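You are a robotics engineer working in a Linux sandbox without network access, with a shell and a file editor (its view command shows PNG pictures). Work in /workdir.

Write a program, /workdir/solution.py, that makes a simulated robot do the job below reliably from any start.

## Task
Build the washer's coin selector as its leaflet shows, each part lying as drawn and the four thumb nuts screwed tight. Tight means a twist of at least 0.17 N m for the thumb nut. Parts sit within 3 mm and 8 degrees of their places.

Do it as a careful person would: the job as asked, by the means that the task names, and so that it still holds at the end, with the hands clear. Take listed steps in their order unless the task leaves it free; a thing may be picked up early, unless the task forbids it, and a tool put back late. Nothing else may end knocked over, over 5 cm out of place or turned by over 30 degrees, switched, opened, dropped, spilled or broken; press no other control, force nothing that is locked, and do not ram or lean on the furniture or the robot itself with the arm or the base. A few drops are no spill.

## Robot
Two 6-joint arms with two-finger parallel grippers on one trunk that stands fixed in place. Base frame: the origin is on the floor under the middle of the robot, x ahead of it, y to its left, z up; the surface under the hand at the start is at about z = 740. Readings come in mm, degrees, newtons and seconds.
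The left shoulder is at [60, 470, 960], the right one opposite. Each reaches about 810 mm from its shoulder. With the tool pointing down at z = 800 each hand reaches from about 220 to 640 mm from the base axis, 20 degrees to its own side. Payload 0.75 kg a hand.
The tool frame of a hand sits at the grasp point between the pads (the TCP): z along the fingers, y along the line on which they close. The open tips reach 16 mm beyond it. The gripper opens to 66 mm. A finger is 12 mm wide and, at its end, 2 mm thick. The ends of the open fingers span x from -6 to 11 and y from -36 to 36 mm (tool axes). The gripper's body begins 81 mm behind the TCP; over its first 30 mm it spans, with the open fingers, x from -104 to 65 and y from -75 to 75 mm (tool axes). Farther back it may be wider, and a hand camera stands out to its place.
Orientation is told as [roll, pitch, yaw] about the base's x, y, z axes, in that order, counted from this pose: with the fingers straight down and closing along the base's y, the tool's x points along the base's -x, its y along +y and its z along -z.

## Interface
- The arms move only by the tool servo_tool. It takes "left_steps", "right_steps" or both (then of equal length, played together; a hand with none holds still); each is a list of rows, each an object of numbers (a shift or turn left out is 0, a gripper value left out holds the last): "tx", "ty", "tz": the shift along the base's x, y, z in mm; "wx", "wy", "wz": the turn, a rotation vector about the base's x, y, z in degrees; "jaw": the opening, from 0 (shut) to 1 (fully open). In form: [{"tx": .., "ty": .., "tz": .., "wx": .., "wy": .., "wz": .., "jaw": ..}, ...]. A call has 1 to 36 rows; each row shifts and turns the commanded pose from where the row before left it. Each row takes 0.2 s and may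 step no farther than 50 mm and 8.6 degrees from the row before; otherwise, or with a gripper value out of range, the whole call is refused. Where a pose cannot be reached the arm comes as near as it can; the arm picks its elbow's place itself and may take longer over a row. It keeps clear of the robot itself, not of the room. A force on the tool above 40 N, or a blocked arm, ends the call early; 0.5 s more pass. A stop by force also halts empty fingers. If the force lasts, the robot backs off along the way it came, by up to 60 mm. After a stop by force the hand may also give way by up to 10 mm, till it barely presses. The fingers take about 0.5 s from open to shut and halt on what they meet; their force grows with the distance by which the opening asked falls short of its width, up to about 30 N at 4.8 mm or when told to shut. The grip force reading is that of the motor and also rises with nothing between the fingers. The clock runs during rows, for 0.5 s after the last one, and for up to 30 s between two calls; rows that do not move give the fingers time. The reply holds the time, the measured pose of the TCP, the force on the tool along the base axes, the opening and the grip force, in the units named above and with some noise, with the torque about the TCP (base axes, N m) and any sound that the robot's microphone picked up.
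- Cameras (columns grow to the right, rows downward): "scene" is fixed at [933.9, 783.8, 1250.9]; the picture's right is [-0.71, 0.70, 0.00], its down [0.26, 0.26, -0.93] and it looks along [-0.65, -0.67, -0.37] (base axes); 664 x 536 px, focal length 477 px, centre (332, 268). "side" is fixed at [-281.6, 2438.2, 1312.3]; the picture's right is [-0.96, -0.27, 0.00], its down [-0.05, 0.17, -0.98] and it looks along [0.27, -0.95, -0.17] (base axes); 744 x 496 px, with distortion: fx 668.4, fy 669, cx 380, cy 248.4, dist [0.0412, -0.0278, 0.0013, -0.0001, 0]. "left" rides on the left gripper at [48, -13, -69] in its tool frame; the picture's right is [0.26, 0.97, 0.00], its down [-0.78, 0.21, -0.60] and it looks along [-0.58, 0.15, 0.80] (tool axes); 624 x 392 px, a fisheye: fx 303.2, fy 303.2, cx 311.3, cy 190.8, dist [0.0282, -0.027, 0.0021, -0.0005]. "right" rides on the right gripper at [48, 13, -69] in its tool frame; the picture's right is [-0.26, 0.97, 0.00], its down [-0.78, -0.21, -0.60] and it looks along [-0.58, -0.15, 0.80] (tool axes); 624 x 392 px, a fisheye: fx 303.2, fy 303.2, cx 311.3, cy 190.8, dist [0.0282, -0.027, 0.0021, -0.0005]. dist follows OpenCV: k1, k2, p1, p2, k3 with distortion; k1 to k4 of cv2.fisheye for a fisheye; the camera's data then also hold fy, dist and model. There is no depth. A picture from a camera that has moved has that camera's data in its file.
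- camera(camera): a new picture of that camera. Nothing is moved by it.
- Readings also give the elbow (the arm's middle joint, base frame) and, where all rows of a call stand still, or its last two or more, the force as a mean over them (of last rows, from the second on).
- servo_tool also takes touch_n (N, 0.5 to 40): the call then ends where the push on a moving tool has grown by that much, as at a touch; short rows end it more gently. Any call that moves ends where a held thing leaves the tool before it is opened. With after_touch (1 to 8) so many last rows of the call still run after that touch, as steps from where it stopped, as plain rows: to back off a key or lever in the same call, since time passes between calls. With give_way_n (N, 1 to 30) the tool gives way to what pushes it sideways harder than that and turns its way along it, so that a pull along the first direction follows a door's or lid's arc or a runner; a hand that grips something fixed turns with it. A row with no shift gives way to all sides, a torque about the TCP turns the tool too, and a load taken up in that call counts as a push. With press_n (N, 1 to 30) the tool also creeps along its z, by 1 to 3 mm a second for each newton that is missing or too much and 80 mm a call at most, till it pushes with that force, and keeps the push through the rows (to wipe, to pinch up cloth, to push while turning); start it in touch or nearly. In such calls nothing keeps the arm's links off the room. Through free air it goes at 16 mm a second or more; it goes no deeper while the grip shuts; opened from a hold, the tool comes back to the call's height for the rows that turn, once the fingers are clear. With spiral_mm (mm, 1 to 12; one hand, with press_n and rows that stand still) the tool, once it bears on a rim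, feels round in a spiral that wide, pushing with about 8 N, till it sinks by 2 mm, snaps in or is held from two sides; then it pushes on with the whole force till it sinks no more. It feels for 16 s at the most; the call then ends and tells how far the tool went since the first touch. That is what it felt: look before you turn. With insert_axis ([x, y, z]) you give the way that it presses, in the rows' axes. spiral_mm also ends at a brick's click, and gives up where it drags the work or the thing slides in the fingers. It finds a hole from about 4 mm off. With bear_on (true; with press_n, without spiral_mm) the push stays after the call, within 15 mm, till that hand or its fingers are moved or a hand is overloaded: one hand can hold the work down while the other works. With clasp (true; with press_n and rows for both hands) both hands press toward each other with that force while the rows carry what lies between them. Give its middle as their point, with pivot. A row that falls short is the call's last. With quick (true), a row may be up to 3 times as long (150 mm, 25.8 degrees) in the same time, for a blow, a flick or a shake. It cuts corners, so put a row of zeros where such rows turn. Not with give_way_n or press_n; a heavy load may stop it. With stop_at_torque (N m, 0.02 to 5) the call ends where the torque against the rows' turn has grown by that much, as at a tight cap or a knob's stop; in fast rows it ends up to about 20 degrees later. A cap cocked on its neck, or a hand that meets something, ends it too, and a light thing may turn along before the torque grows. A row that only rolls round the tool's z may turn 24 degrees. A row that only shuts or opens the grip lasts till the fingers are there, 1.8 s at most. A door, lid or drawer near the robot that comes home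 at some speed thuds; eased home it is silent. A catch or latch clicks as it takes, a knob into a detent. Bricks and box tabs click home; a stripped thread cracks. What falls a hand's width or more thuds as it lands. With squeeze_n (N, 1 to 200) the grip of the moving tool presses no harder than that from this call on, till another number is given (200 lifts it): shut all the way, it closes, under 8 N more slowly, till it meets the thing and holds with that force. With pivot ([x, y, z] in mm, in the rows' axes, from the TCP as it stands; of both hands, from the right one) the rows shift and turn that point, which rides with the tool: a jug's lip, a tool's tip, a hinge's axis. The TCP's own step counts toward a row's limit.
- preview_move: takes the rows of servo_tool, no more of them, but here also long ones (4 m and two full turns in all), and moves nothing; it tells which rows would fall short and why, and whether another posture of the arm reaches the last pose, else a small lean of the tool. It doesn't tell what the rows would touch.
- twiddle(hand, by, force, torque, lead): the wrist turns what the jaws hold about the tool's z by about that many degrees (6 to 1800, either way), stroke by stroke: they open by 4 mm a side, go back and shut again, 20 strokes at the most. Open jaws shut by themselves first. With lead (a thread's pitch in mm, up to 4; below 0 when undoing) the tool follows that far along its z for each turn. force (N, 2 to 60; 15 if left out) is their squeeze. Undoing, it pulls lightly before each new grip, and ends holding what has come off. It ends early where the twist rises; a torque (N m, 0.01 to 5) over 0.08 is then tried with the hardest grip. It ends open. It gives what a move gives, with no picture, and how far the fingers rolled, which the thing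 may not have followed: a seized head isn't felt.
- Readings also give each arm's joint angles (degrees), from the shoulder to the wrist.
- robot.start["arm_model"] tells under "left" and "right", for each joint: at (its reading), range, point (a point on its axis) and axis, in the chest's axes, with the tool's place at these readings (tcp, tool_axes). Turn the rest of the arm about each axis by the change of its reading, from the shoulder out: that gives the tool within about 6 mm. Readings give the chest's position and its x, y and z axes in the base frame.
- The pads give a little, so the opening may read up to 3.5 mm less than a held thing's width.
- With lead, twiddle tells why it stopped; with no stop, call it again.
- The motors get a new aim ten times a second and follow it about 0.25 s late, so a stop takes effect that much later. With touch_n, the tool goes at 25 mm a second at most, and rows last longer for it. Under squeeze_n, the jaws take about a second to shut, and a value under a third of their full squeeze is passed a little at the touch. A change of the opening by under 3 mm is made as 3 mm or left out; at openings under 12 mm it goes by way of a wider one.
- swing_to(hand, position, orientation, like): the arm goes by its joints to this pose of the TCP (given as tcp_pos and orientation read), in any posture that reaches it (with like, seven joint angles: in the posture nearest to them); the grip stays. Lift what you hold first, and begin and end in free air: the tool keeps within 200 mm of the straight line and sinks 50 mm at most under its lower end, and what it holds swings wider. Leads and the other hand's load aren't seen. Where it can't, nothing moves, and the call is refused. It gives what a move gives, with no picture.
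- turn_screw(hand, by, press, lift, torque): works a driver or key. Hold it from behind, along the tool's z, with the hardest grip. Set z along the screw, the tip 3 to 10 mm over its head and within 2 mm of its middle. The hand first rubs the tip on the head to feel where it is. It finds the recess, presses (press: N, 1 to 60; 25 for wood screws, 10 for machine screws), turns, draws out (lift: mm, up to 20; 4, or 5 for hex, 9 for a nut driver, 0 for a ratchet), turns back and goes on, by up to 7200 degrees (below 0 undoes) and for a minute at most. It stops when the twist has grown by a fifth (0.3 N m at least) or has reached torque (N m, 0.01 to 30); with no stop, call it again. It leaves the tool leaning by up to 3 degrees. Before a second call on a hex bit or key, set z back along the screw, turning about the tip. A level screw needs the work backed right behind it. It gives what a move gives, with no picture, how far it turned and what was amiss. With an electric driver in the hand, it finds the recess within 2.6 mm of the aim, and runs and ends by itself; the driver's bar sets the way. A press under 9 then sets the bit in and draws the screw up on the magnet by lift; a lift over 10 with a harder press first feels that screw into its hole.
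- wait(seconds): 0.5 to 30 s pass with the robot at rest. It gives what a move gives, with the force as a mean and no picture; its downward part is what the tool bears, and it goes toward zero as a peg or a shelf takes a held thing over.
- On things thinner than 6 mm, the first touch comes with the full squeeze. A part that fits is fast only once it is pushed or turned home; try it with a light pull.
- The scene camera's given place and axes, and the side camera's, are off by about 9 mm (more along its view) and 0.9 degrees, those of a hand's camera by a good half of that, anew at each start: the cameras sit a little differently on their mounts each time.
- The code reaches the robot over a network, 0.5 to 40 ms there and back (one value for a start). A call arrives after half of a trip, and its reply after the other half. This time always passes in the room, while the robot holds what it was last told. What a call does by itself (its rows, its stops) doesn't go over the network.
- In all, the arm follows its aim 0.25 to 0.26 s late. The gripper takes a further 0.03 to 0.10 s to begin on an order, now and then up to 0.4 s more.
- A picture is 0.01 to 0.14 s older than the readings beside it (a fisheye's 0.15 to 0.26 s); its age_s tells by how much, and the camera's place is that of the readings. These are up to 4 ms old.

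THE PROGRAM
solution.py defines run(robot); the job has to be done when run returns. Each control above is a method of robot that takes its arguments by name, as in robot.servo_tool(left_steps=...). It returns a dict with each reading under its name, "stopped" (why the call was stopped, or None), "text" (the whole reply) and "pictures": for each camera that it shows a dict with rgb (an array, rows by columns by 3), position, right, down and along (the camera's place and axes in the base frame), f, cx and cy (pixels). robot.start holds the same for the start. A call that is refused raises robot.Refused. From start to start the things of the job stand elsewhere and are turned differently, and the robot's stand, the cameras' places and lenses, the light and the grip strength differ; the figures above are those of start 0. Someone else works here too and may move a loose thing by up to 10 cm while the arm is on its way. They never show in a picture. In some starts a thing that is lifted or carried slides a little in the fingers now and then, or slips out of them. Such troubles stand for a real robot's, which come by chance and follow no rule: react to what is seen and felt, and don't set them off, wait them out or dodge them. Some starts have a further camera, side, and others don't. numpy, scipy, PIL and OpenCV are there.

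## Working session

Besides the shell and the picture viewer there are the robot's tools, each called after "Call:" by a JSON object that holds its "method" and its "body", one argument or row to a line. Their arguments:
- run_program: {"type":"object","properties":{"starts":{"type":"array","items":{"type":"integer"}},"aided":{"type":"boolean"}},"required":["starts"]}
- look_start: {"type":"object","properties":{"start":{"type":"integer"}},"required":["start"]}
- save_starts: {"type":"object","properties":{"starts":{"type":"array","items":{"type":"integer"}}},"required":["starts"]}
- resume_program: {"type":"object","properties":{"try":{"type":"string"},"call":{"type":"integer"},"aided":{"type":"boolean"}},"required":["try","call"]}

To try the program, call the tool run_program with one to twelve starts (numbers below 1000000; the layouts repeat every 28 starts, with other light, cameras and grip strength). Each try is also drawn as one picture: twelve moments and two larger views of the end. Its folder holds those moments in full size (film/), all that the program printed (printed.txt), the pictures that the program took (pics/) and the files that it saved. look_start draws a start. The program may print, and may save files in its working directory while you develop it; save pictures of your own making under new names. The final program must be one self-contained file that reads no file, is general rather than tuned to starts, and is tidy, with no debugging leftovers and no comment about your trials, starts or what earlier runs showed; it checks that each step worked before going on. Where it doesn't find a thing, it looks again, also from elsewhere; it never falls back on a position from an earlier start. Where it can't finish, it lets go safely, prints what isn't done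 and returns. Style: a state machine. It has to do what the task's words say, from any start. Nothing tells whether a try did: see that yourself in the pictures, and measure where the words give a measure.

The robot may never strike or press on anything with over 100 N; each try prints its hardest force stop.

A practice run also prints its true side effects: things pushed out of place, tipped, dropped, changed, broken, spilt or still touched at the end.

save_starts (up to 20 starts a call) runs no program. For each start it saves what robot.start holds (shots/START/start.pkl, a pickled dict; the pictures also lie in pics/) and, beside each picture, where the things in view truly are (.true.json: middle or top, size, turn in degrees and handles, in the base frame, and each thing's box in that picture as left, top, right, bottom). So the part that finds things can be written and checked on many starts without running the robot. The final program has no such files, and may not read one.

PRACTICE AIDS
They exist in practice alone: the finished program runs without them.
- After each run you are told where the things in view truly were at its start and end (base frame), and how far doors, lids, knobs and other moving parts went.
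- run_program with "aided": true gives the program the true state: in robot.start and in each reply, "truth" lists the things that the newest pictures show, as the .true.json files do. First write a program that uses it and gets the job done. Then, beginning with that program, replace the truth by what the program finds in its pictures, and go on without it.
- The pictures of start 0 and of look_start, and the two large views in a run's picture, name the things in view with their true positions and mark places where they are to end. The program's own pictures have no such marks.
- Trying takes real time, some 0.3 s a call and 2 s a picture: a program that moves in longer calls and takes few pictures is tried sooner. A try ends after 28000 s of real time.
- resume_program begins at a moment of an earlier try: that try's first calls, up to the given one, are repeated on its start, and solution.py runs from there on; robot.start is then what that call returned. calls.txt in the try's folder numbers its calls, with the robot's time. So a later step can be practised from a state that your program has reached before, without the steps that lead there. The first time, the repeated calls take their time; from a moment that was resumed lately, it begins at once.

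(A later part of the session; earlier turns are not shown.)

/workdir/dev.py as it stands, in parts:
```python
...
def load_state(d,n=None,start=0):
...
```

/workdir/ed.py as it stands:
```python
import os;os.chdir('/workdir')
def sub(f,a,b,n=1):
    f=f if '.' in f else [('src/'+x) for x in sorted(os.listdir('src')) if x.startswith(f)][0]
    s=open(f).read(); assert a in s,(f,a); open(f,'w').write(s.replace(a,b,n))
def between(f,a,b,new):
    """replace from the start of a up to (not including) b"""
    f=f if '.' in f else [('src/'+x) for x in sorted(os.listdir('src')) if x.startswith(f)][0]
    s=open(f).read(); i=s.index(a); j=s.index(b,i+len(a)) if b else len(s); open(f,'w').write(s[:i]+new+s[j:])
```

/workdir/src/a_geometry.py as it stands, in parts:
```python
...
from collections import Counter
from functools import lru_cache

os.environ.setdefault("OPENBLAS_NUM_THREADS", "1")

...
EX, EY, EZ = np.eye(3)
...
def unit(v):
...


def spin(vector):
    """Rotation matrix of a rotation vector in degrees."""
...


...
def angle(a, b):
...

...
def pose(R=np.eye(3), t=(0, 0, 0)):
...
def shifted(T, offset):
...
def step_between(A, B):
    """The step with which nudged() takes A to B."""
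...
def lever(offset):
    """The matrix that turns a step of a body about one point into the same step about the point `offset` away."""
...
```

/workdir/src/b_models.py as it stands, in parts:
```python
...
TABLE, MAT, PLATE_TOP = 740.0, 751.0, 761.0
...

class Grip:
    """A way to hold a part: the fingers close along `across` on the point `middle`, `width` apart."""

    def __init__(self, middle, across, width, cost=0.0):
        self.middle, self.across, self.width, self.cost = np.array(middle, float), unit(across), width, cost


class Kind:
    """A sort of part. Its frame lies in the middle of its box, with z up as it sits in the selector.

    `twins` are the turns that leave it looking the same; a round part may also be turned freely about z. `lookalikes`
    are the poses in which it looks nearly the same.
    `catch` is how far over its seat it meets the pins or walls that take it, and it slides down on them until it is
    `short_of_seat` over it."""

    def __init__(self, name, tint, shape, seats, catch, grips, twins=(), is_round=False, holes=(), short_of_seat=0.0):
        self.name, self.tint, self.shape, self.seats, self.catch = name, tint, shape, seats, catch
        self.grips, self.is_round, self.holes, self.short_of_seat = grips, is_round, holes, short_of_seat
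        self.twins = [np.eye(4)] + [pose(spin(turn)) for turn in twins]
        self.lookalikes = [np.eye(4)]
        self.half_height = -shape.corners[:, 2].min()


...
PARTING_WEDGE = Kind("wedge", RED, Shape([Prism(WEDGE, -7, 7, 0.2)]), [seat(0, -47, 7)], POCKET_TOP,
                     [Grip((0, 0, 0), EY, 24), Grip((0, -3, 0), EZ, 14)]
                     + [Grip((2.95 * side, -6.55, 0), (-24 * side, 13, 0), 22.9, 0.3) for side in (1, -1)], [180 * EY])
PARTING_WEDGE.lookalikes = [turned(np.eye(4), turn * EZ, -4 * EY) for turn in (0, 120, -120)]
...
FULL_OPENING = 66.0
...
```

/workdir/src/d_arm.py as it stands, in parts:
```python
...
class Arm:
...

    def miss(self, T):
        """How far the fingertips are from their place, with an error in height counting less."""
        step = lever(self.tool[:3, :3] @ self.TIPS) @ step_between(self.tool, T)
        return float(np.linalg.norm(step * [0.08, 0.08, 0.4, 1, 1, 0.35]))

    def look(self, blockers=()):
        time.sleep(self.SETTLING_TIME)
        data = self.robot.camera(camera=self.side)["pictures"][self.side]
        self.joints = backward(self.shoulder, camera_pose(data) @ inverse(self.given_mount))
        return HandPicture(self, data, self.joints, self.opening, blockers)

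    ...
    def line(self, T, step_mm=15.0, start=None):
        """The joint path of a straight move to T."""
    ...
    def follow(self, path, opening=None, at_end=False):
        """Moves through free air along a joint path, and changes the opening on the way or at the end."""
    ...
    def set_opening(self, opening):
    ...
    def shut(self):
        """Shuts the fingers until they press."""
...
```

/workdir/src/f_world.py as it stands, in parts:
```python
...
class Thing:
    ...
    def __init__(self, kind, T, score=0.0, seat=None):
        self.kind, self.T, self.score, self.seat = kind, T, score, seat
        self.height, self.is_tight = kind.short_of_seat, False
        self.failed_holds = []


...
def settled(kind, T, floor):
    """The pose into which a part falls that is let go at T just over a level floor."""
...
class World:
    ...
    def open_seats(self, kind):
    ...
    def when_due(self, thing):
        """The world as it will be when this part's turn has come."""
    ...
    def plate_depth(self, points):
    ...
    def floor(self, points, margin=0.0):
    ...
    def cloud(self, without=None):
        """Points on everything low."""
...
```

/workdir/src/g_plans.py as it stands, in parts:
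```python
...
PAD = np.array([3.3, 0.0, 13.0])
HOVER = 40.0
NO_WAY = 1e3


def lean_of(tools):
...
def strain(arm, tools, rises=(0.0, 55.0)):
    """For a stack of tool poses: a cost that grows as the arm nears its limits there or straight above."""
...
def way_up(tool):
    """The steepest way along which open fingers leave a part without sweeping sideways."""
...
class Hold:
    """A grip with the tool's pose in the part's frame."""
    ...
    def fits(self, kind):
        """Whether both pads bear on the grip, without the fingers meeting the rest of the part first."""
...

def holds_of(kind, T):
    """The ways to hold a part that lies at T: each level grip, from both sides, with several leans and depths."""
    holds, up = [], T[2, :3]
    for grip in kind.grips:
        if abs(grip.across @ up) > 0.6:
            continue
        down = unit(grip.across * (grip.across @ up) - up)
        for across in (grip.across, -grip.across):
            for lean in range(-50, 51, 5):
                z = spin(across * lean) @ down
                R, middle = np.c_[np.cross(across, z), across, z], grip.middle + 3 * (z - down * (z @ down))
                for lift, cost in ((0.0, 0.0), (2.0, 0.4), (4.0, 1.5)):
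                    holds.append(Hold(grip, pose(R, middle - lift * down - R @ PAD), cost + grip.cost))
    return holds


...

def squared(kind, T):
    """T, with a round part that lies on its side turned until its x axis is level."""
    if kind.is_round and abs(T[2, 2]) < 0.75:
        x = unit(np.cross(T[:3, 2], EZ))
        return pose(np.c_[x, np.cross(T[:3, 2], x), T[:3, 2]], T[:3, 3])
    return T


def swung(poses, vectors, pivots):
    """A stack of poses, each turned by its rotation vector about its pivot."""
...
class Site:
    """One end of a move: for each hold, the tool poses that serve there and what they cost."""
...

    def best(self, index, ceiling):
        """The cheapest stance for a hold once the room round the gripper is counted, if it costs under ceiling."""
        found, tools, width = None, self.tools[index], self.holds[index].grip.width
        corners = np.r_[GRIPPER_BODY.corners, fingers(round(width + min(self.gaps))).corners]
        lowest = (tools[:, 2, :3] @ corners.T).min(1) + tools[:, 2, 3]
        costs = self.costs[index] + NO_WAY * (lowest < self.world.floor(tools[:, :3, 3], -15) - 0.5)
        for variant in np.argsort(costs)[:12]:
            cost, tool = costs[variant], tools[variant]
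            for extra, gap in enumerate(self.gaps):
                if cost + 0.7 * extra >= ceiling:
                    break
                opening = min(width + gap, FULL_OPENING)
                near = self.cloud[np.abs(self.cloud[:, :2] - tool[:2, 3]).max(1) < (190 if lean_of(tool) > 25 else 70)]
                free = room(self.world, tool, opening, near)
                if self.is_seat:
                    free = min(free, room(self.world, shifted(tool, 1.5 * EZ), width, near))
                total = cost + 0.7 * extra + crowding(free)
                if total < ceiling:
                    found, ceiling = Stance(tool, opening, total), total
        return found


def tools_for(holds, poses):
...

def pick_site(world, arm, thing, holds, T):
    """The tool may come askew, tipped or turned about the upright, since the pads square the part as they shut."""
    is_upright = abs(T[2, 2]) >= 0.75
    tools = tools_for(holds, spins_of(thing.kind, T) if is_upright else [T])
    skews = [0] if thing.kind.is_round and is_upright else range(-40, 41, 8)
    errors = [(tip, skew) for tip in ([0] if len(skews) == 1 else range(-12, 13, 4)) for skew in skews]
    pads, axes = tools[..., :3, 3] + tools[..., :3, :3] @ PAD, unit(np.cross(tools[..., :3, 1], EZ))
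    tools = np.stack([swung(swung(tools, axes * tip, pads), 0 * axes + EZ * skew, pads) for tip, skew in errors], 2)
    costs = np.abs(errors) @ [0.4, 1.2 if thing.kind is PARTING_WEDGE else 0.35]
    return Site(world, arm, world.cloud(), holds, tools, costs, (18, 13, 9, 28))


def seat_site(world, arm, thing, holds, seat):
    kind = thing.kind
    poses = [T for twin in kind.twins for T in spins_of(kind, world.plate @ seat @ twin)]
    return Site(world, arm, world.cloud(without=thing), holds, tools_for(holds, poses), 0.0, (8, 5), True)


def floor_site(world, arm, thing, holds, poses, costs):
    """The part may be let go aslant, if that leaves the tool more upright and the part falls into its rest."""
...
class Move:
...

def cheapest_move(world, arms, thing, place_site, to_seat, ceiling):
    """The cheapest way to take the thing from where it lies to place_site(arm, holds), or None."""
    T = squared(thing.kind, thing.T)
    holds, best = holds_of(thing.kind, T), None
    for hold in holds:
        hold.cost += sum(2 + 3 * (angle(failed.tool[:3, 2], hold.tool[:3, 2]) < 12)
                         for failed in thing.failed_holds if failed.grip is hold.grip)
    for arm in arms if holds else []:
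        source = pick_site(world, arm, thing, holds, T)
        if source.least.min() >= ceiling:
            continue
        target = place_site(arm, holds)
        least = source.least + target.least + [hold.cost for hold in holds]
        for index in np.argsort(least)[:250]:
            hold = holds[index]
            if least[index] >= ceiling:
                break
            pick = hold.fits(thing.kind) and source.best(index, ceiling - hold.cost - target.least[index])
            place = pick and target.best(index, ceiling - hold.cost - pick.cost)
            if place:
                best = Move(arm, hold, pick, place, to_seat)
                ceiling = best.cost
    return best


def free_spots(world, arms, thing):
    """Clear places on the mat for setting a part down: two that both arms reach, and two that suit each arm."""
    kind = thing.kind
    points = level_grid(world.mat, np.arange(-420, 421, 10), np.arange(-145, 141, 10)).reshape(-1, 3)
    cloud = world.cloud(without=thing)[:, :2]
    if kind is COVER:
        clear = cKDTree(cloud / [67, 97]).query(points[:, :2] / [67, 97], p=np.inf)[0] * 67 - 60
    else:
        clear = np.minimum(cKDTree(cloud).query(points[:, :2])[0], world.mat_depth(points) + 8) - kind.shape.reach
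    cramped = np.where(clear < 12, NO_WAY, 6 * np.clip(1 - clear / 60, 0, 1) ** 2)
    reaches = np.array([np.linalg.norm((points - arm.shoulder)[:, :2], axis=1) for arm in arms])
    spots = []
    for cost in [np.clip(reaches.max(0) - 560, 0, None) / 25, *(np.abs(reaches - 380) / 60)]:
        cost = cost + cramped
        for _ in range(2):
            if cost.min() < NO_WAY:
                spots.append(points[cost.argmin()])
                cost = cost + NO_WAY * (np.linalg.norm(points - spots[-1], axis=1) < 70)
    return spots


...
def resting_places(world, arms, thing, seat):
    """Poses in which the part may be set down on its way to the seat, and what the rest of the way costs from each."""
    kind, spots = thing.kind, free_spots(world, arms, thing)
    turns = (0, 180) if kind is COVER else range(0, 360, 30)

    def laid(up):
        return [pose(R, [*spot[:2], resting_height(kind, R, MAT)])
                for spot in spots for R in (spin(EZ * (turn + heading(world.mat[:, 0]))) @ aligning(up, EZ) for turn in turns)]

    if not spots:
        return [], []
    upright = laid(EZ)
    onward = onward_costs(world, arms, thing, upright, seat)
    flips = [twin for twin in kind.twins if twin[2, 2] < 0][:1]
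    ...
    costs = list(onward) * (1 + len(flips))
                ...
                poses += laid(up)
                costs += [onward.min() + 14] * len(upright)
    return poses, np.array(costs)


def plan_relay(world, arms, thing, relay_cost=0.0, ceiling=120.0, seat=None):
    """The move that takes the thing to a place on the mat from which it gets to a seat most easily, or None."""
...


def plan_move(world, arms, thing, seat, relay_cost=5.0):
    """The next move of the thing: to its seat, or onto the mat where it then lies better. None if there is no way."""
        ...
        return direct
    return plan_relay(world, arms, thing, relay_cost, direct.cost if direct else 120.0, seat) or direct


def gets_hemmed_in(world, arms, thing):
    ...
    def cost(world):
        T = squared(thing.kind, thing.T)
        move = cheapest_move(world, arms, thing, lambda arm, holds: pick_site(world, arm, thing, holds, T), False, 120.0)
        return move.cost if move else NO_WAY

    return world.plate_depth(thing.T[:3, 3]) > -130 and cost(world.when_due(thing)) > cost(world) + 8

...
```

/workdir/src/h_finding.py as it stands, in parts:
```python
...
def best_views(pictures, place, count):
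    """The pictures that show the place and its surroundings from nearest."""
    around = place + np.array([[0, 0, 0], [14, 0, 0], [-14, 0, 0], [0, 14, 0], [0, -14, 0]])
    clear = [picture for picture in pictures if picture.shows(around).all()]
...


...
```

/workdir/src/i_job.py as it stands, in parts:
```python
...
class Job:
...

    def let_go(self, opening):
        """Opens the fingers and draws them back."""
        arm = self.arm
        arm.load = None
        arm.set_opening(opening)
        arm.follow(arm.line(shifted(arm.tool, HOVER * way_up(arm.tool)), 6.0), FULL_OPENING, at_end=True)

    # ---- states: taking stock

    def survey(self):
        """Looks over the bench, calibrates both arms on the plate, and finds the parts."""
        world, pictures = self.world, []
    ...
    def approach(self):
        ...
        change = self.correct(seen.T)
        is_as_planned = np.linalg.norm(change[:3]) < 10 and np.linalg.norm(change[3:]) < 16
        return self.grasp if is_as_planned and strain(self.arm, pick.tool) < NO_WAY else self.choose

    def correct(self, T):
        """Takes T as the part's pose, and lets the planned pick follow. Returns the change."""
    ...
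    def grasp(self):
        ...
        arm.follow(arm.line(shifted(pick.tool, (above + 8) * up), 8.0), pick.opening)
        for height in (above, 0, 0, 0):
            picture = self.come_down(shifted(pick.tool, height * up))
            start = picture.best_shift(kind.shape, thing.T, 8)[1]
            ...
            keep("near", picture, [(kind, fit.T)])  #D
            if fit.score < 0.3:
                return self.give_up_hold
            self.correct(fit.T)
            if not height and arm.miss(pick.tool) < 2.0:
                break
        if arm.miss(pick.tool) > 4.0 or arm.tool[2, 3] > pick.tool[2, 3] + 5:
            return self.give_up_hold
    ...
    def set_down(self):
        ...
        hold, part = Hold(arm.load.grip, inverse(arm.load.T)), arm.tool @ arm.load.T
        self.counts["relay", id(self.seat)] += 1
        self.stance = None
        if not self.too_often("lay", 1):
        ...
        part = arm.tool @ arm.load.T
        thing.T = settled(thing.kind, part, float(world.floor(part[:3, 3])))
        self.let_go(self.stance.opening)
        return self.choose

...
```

View /workdir/pics/m1.png

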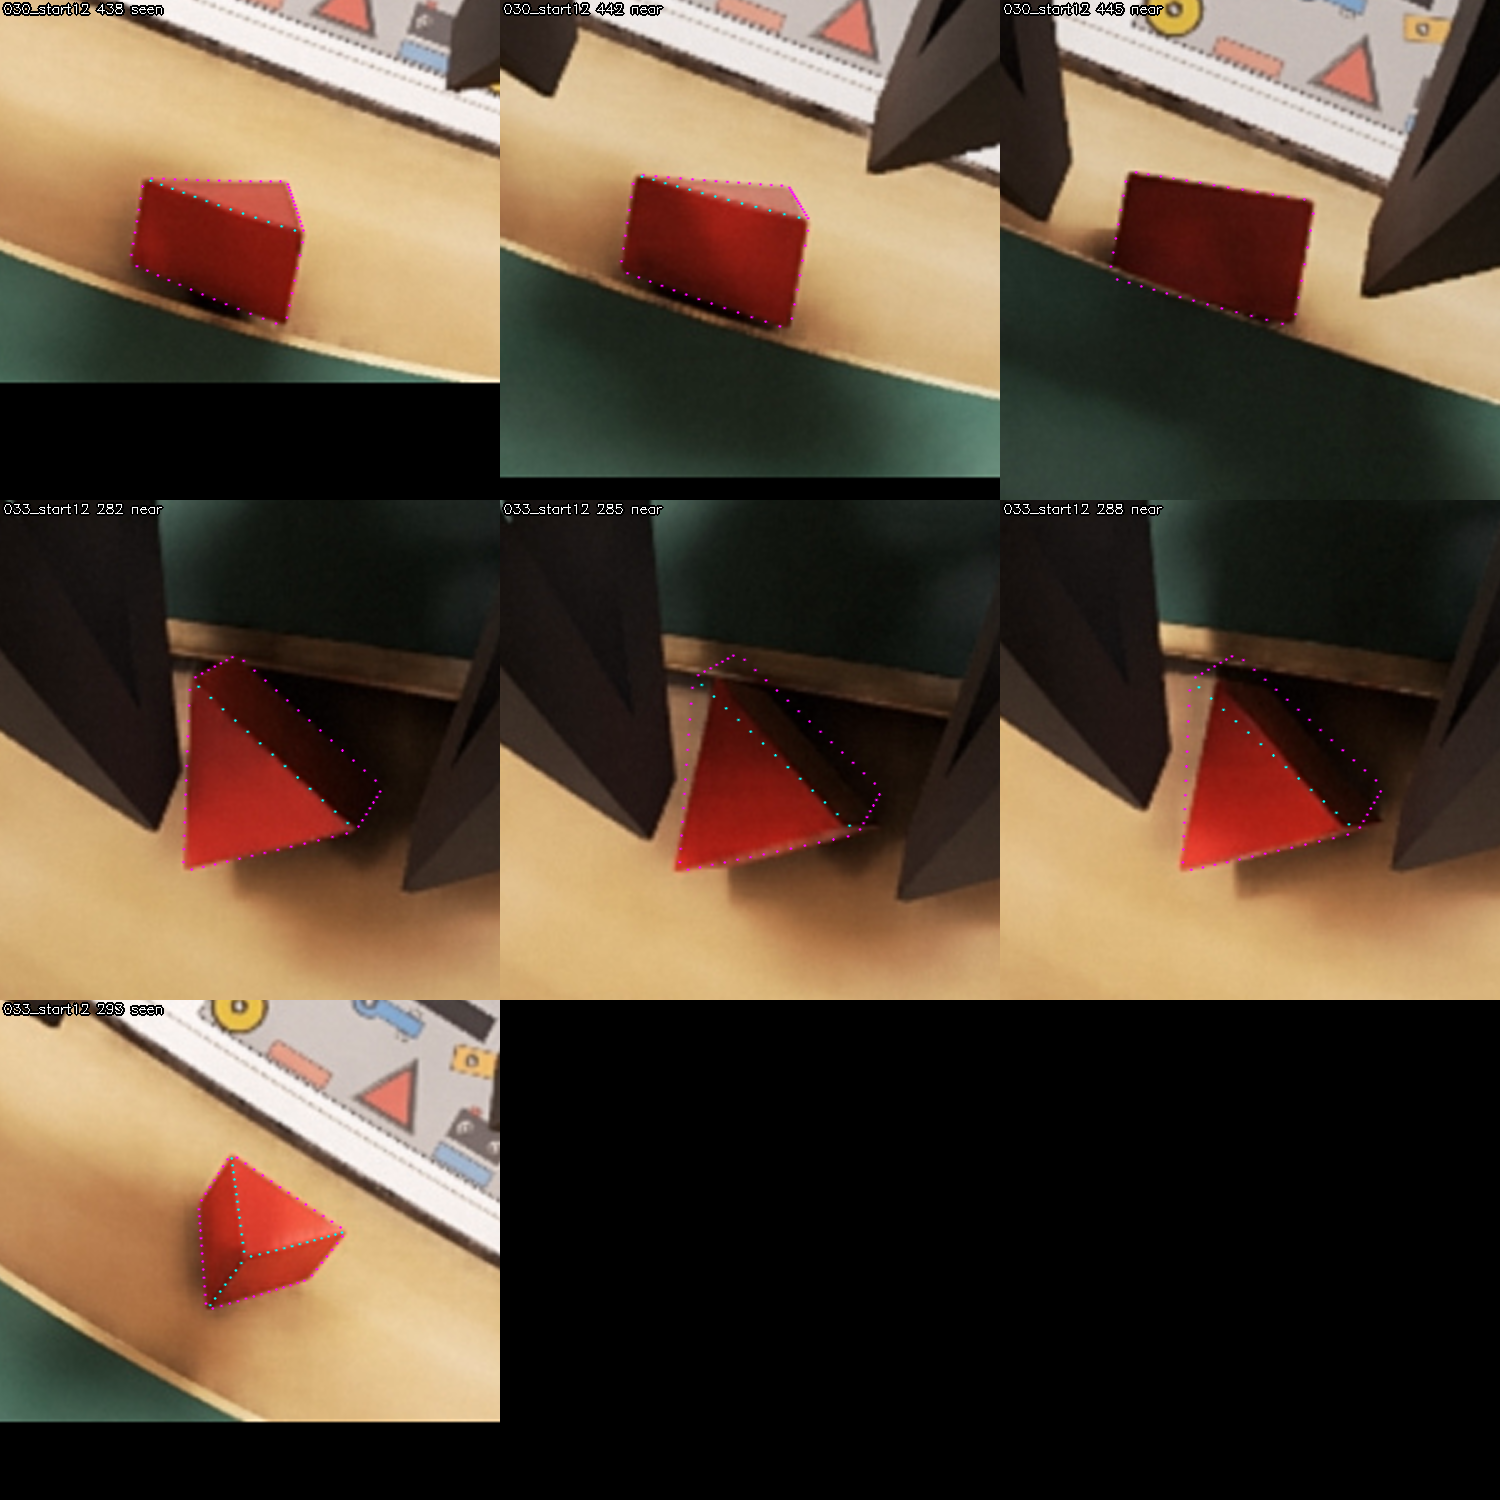

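```bash
cd /workdir && cat > e2.py <<'EOF'
from ed import *
# grips
between('b','class Grip:','class Kind:','''class Grip:
    """A way to hold a part: the fingers close along `across` on the point `middle`, `width` apart. A grip on a corner
    and the face opposite has to be nearly level, with the pads well past the corner."""

    def __init__(self, middle, across, width, cost=0.0, on_corner=False):
        self.middle, self.across, self.width, self.cost = np.array(middle, float), unit(across), width, cost
        self.on_corner = on_corner


''')
sub('b','''[Grip((0, 0, 0), EY, 24), Grip((0, -3, 0), EZ, 14)]
                     + [Grip((2.95 * side, -6.55, 0), (-24 * side, 13, 0), 22.9, 0.3) for side in (1, -1)]''','''[Grip((0, 0, 0), EY, 24, 0.0, True), Grip((0, -3, 0), EZ, 14)]
                     + [Grip((2.95 * side, -6.55, 0), (-24 * side, 13, 0), 22.9, 0.3, True) for side in (1, -1)]''')
between('g','def holds_of(kind, T):','def squared','''def holds_of(kind, T, fineness=1):
    """The ways to hold a part that lies at T: each level grip, from both sides, with several leans and depths."""
    holds, up = [], T[2, :3]
    for grip in kind.grips:
        if abs(grip.across @ up) > (0.4 if grip.on_corner else 0.6):
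            continue
        down = unit(grip.across * (grip.across @ up) - up)
        lifts = [(0.0, 0.0), (2.0, 0.4), (4.0, 1.5)] + [(5.5, 4.0)] * (fineness > 1)
        overshoots = [(8.0, 0.0), (3.0, 12.0)] if grip.on_corner else [(3.0, 0.0)]
        for across, lean in product((grip.across, -grip.across), np.linspace(-50, 50, 20 * fineness + 1)):
            z = spin(across * lean) @ down
            R, ahead = np.c_[np.cross(across, z), across, z], z - down * (z @ down)
            for (lift, lift_cost), (overshoot, risk) in product(lifts, overshoots):
                tool = pose(R, grip.middle + overshoot * ahead - lift * down - R @ PAD)
                holds.append(Hold(grip, tool, grip.cost + lift_cost + risk))
    return holds


def spins_of(kind, T, fineness=1):
    """T, and for a round part the poses that look the same."""
    return [T @ pose(spin(EZ * turn)) for turn in np.arange(0, 360, 15 / fineness)] if kind.is_round else [T]


''')
sub('a','from functools import lru_cache\n','from functools import lru_cache\nfrom itertools import product\n')
between('g','def pick_site(','def seat_site','''def pick_site(world, arm, thing, holds, T, fineness=1):
    """The tool may come askew, tipped or turned about the upright, since the pads square the part as they shut."""
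    is_upright = abs(T[2, 2]) >= 0.75
    tools = tools_for(holds, spins_of(thing.kind, T, fineness) if is_upright else [T])
    if thing.kind.is_round and is_upright:
        errors = [(0, 0)] + [(-5, 0), (5, 0)] * (fineness > 1)
    else:
        errors = list(product(range(-12, 13, 4), np.linspace(-40, 40, 10 * fineness + 1)))
    pads, axes = tools[..., :3, 3] + tools[..., :3, :3] @ PAD, unit(np.cross(tools[..., :3, 1], EZ))
    tools = np.stack([swung(swung(tools, axes * tip, pads), 0 * axes + EZ * skew, pads) for tip, skew in errors], 2)
    costs = np.abs(errors) @ [0.4, 1.2 if thing.kind is PARTING_WEDGE else 0.35]
    return Site(world, arm, world.cloud(), holds, tools, costs, (18, 13, 9, 28))


''')
sub('g','    def best(self, index, ceiling):','    def best(self, index, ceiling, tries=12):')
sub('g','np.argsort(costs)[:12]','np.argsort(costs)[:tries]')
between('g','def cheapest_move(','def free_spots','''def cheapest_move(world, arms, thing, place_site, to_seat, ceiling, fineness=1):
    """The cheapest way to take the thing from where it lies to place_site(arm, holds), or None."""
    T = squared(thing.kind, thing.T)
    all_holds, best = holds_of(thing.kind, T, fineness), None
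    for hold in all_holds:
        hold.cost += sum(2 + 3 * (angle(failed.tool[:3, 2], hold.tool[:3, 2]) < 12)
                         for failed in thing.failed_holds if failed.grip is hold.grip)
    all_holds.sort(key=lambda hold: hold.cost + (lean_of(T @ hold.tool) / 22) ** 2)
    for first, arm in product(range(0, len(all_holds), HOLDS_AT_ONCE), arms):
        holds = [hold for hold in all_holds[first:first + HOLDS_AT_ONCE] if hold.cost < ceiling]
        source = holds and pick_site(world, arm, thing, holds, T, fineness)
        own = holds and source.least + [hold.cost for hold in holds]
        usable = [index for index, cost in enumerate(own) if cost < ceiling]
        if not usable:
            continue
        target = place_site(arm, [holds[index] for index in usable])
        for k in np.argsort(own[usable] + target.least):
            index, hold = usable[k], holds[usable[k]]
            if own[index] + target.least[k] >= ceiling:
                break
            pick = hold.fits(thing.kind) and source.best(index, ceiling - hold.cost - target.least[k], 12 * fineness)
            place = pick and target.best(k, ceiling - hold.cost - pick.cost)
            if place:
                best = Move(arm, hold, pick, place, to_seat)
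                ceiling = best.cost
    return best


''')
sub('g','NO_WAY = 1e3\n','NO_WAY, LAST_RESORT = 1e3, 120.0\nHOLDS_AT_ONCE = 100\n')
sub('g','costs += [onward.min() + 14] * len(upright)','costs += [onward.min() + 14 + 12 * thing.times_laid] * len(upright)')
sub('f','        self.failed_holds = []','        self.failed_holds, self.times_laid = [], 0')
between('g','def plan_relay(','def plan_move','''def plan_relay(world, arms, thing, relay_cost=0.0, ceiling=LAST_RESORT, seat=None):
    """The move that takes the thing to a place on the mat from which it gets to a seat most easily, or None. If it is
    the last resort and hard to find, more holds are tried."""
    poses, costs = resting_places(world, arms, thing, world.open_seats(thing.kind)[0] if seat is None else seat)

    def search(fineness, ceiling):
        return cheapest_move(world, arms, thing, lambda arm, holds: floor_site(world, arm, thing, holds, poses, costs + relay_cost),
                             False, ceiling, fineness)

    move = search(1, ceiling) if poses else None
    if poses and ceiling == LAST_RESORT and (not move or move.hold.cost + move.pick.cost > 15):
        return search(3, move.cost if move else ceiling) or move
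    return move


''')
sub('g','direct.cost if direct else 120.0','direct.cost if direct else LAST_RESORT')
sub('g','''holds, T), False, 120.0)
        return move.cost if move else NO_WAY

    return world.plate_depth(thing.T[:3, 3]) > -130 and cost(world.when_due(thing)) > cost(world) + 8''','''holds, T), False, LAST_RESORT)
        return move.cost if move else NO_WAY

    return world.plate_depth(thing.T[:3, 3]) > -130 and cost(world.when_due(thing)) > min(cost(world) + 8, LAST_RESORT)''')
sub('i','        self.counts["relay", id(self.seat)] += 1\n','        self.counts["relay", id(self.seat)] += 1\n')
sub('i','''        thing.T = settled(thing.kind, part, float(world.floor(part[:3, 3])))
''','''        thing.T, thing.times_laid = settled(thing.kind, part, float(world.floor(part[:3, 3]))), thing.times_laid + 1
''')
# approach
sub('i','''        is_as_planned = np.linalg.norm(change[:3]) < 10 and np.linalg.norm(change[3:]) < 16
        return self.grasp if is_as_planned and strain(self.arm, pick.tool) < NO_WAY else self.choose''','''        leeway = 16 if strain(self.arm, pick.tool) < NO_WAY else 3
        return self.grasp if np.linalg.norm(change[:3]) < 10 and np.linalg.norm(change[3:]) < leeway else self.choose''')
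# grasp
sub('i','''        for height in (above, 0, 0, 0):
''','''        least_score = 0.3
        for height in (above, 0, 0, 0):
''')
sub('i','''            if fit.score < 0.3:
                return self.give_up_hold
            self.correct(fit.T)
            if not height and arm.miss(pick.tool) < 2.0:
                break
        if arm.miss(pick.tool) > 4.0 or''','''            if fit.score < least_score:
                return self.give_up_hold
            least_score = max(least_score, 0.55 * fit.score)
            self.correct(fit.T)
            if not height and arm.miss(pick.tool, 0.6) < 2.0:
                break
        if arm.miss(pick.tool, 0.6) > 4.0 or''')
between('d','    def miss(self, T):','    def look(','''    def miss(self, T, across=1.0):
        """How far the fingertips are from their place. An error in height counts less, and one along the line on which
        they close counts by the factor `across`."""
        step = lever(self.tool[:3, :3] @ self.TIPS) @ step_between(self.tool, T)
        step[3:] -= (1 - across) * T[:3, 1] * (T[:3, 1] @ step[3:])
        return float(np.linalg.norm(step * [0.08, 0.08, 0.4, 1, 1, 0.35]))

''')
# release
between('i','    def let_go(self, opening):','    # ---- states: taking stock','''    def let_go(self, opening):
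        """Opens the fingers and draws them back; flatly at first if one lies under the part, so as not to lift it."""
        arm = self.arm
        arm.load = None
        arm.set_opening(opening)
        up, slope = way_up(arm.tool), abs(arm.tool[2, 1])
        clear = shifted(arm.tool, 24 * unit(up - 0.55 * slope ** 2 * EZ))
        path = arm.line(clear, 6.0) + arm.line(shifted(clear, (HOVER - 24 + 20 * slope) * up), 8.0, clear)
        arm.follow(path, FULL_OPENING, at_end=True)

''')
# views of places beside the mat
sub('h','''    around = place + np.array([[0, 0, 0], [14, 0, 0], [-14, 0, 0], [0, 14, 0], [0, -14, 0]])''','''    around = np.r_[place[:2], max(place[2], MAT + 3)] + 14 * np.array([0 * EX, EX, -EX, EY, -EY])''')
EOF
python3 e2.py && python3 - <<'EOF'
from dev import *
import resource
for d,n,name in (('033_start17',251,'magnet'),('033_start12',270,'wedge'),('033_start12',292,'wedge'),('033_start2',237,'wedge'),('033_start2',335,'wedge')):
    job,st=load_state(d,n);w=job.world
    for t in w.things: t.times_laid=0
    th=[t for t in w.things if t.kind.name==name][0];th.failed_holds=[]
    if n==292: th.T=settled(th.kind,th.T,TABLE);th.T[:2,3]=[637,37]
    for laid in (0,1) if n==335 else (0,):
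        th.times_laid=laid;t0=time.time();m=plan_move(w,job.arms,th,th.kind.seats[0])
        print(d,n,th.T[:3,3],m and (m.arm.side,'%.1f %.1f %.1f'%(m.hold.cost,m.pick.cost,m.place.cost),m.to_seat,m.hold.grip.width,m.pick.opening,lean_of(m.pick.tool).round(),lean_of(m.place.tool).round()),'%.0fs'%(time.time()-t0),resource.getrusage(0).ru_maxrss//1024)
EOF
```

```text
033_start17 251 [624.52  25.05 746.39] ('left', '1.5 6.1 11.5', False, 16, 29, np.float64(42.0), np.float64(30.0)) 10s 134
033_start12 270 [635.01  39.03 750.49] ('left', '1.8 12.8 12.6', False, 22.9, 31.9, np.float64(44.0), np.float64(38.0)) 1s 134
033_start12 292 [637.  37. 747.] ('left', '1.8 26.5 9.4', False, 22.9, 40.9, np.float64(43.0), np.float64(30.0)) 20s 134
033_start2 237 [ 638.97 -131.06  745.03] ('right', '1.5 12.8 19.5', False, 14, 32, np.float64(28.0), np.float64(52.0)) 5s 195
033_start2 335 [336.69   9.56 756.72] ('left', '0.0 0.0 20.9', False, 14, 32, np.float64(0.0), np.float64(0.0)) 4s 225
033_start2 335 [336.69   9.56 756.72] ('left', '0.4 0.5 20.5', False, 14, 32, np.float64(15.0), np.float64(52.0)) 5s 239
```

```bash
cd /workdir && ls && wc -l src/*.py && cat x.py && ls runs | tail -20
```

```text
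Vs.pkl
Vs2.pkl
Vs3.pkl
an1.py
an2.py
an3.py
an4.py
an5.py
an6.py
an7.py
an8.py
an9.py
ba2.py
ba_finger.py
ba_parts.py
ba_plate.py
ba_plate2.py
base_exp.py
build.py
cam.py
conf.pkl
dev.py
dg.py
downs.pkl
e1.py
e2.py
ed.py
exp1.py
exp1a.py
exp2.py
exp3.py
exp4.py
exp5.py
exp6.py
exp7.py
harness.py
ins.pkl
kin.py
lib0.py
mock.py
old_d_arm.py
pics
places.pkl
q.py
rec.pkl
runs
shots
show.sh
solution.py
src
src_bak1
src_bak2
src_bak3
src_bak4
src_bak5
start0
sv.py
t1.py
t10.py
t11.py
t12.py
t13.py
t14.py
t15.py
t16.py
t17.py
t18.py
t19.py
t2.py
t20.py
t21.py
t22.py
t23.py
t24.py
t25.py
t26.py
t27.py
t28.py
t29.py
t3.py
t30.out
t30.py
t31.py
t32.py
t33.py
t34.py
t35.py
t36.py
t37.py
t38.pkl
t38.py
t39.py
t4.py
t40.py
t41.py
t42.py
t43.py
t44.py
t45.py
t46.py
t47.py
t48.py
t49.py
t5.py
t50.py
t51.py
t52.py
t53.py
t54.py
t55.py
t56.py
t6.py
t7.py
t8.py
t9.py
tints.pkl
tr.py
truth_tab.py
vk.py
vq.py
vw.py
vz.py
x.py
   253 src/a_geometry.py
   186 src/b_models.py
   182 src/c_vision.py
   297 src/d_arm.py
   119 src/e_calibration.py
   201 src/f_world.py
   366 src/g_plans.py
   268 src/h_finding.py
   611 src/i_job.py
  2483 total
LIMIT=1900
030_start24
030_start4
031_start0
031_start5
032_start0
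032_start11
032_start15
032_start22
032_start3
032_start7
032_start8
032_start9
033_start12
033_start14
033_start17
033_start2
033_start24
033_start4
033_start7
033_start8
```

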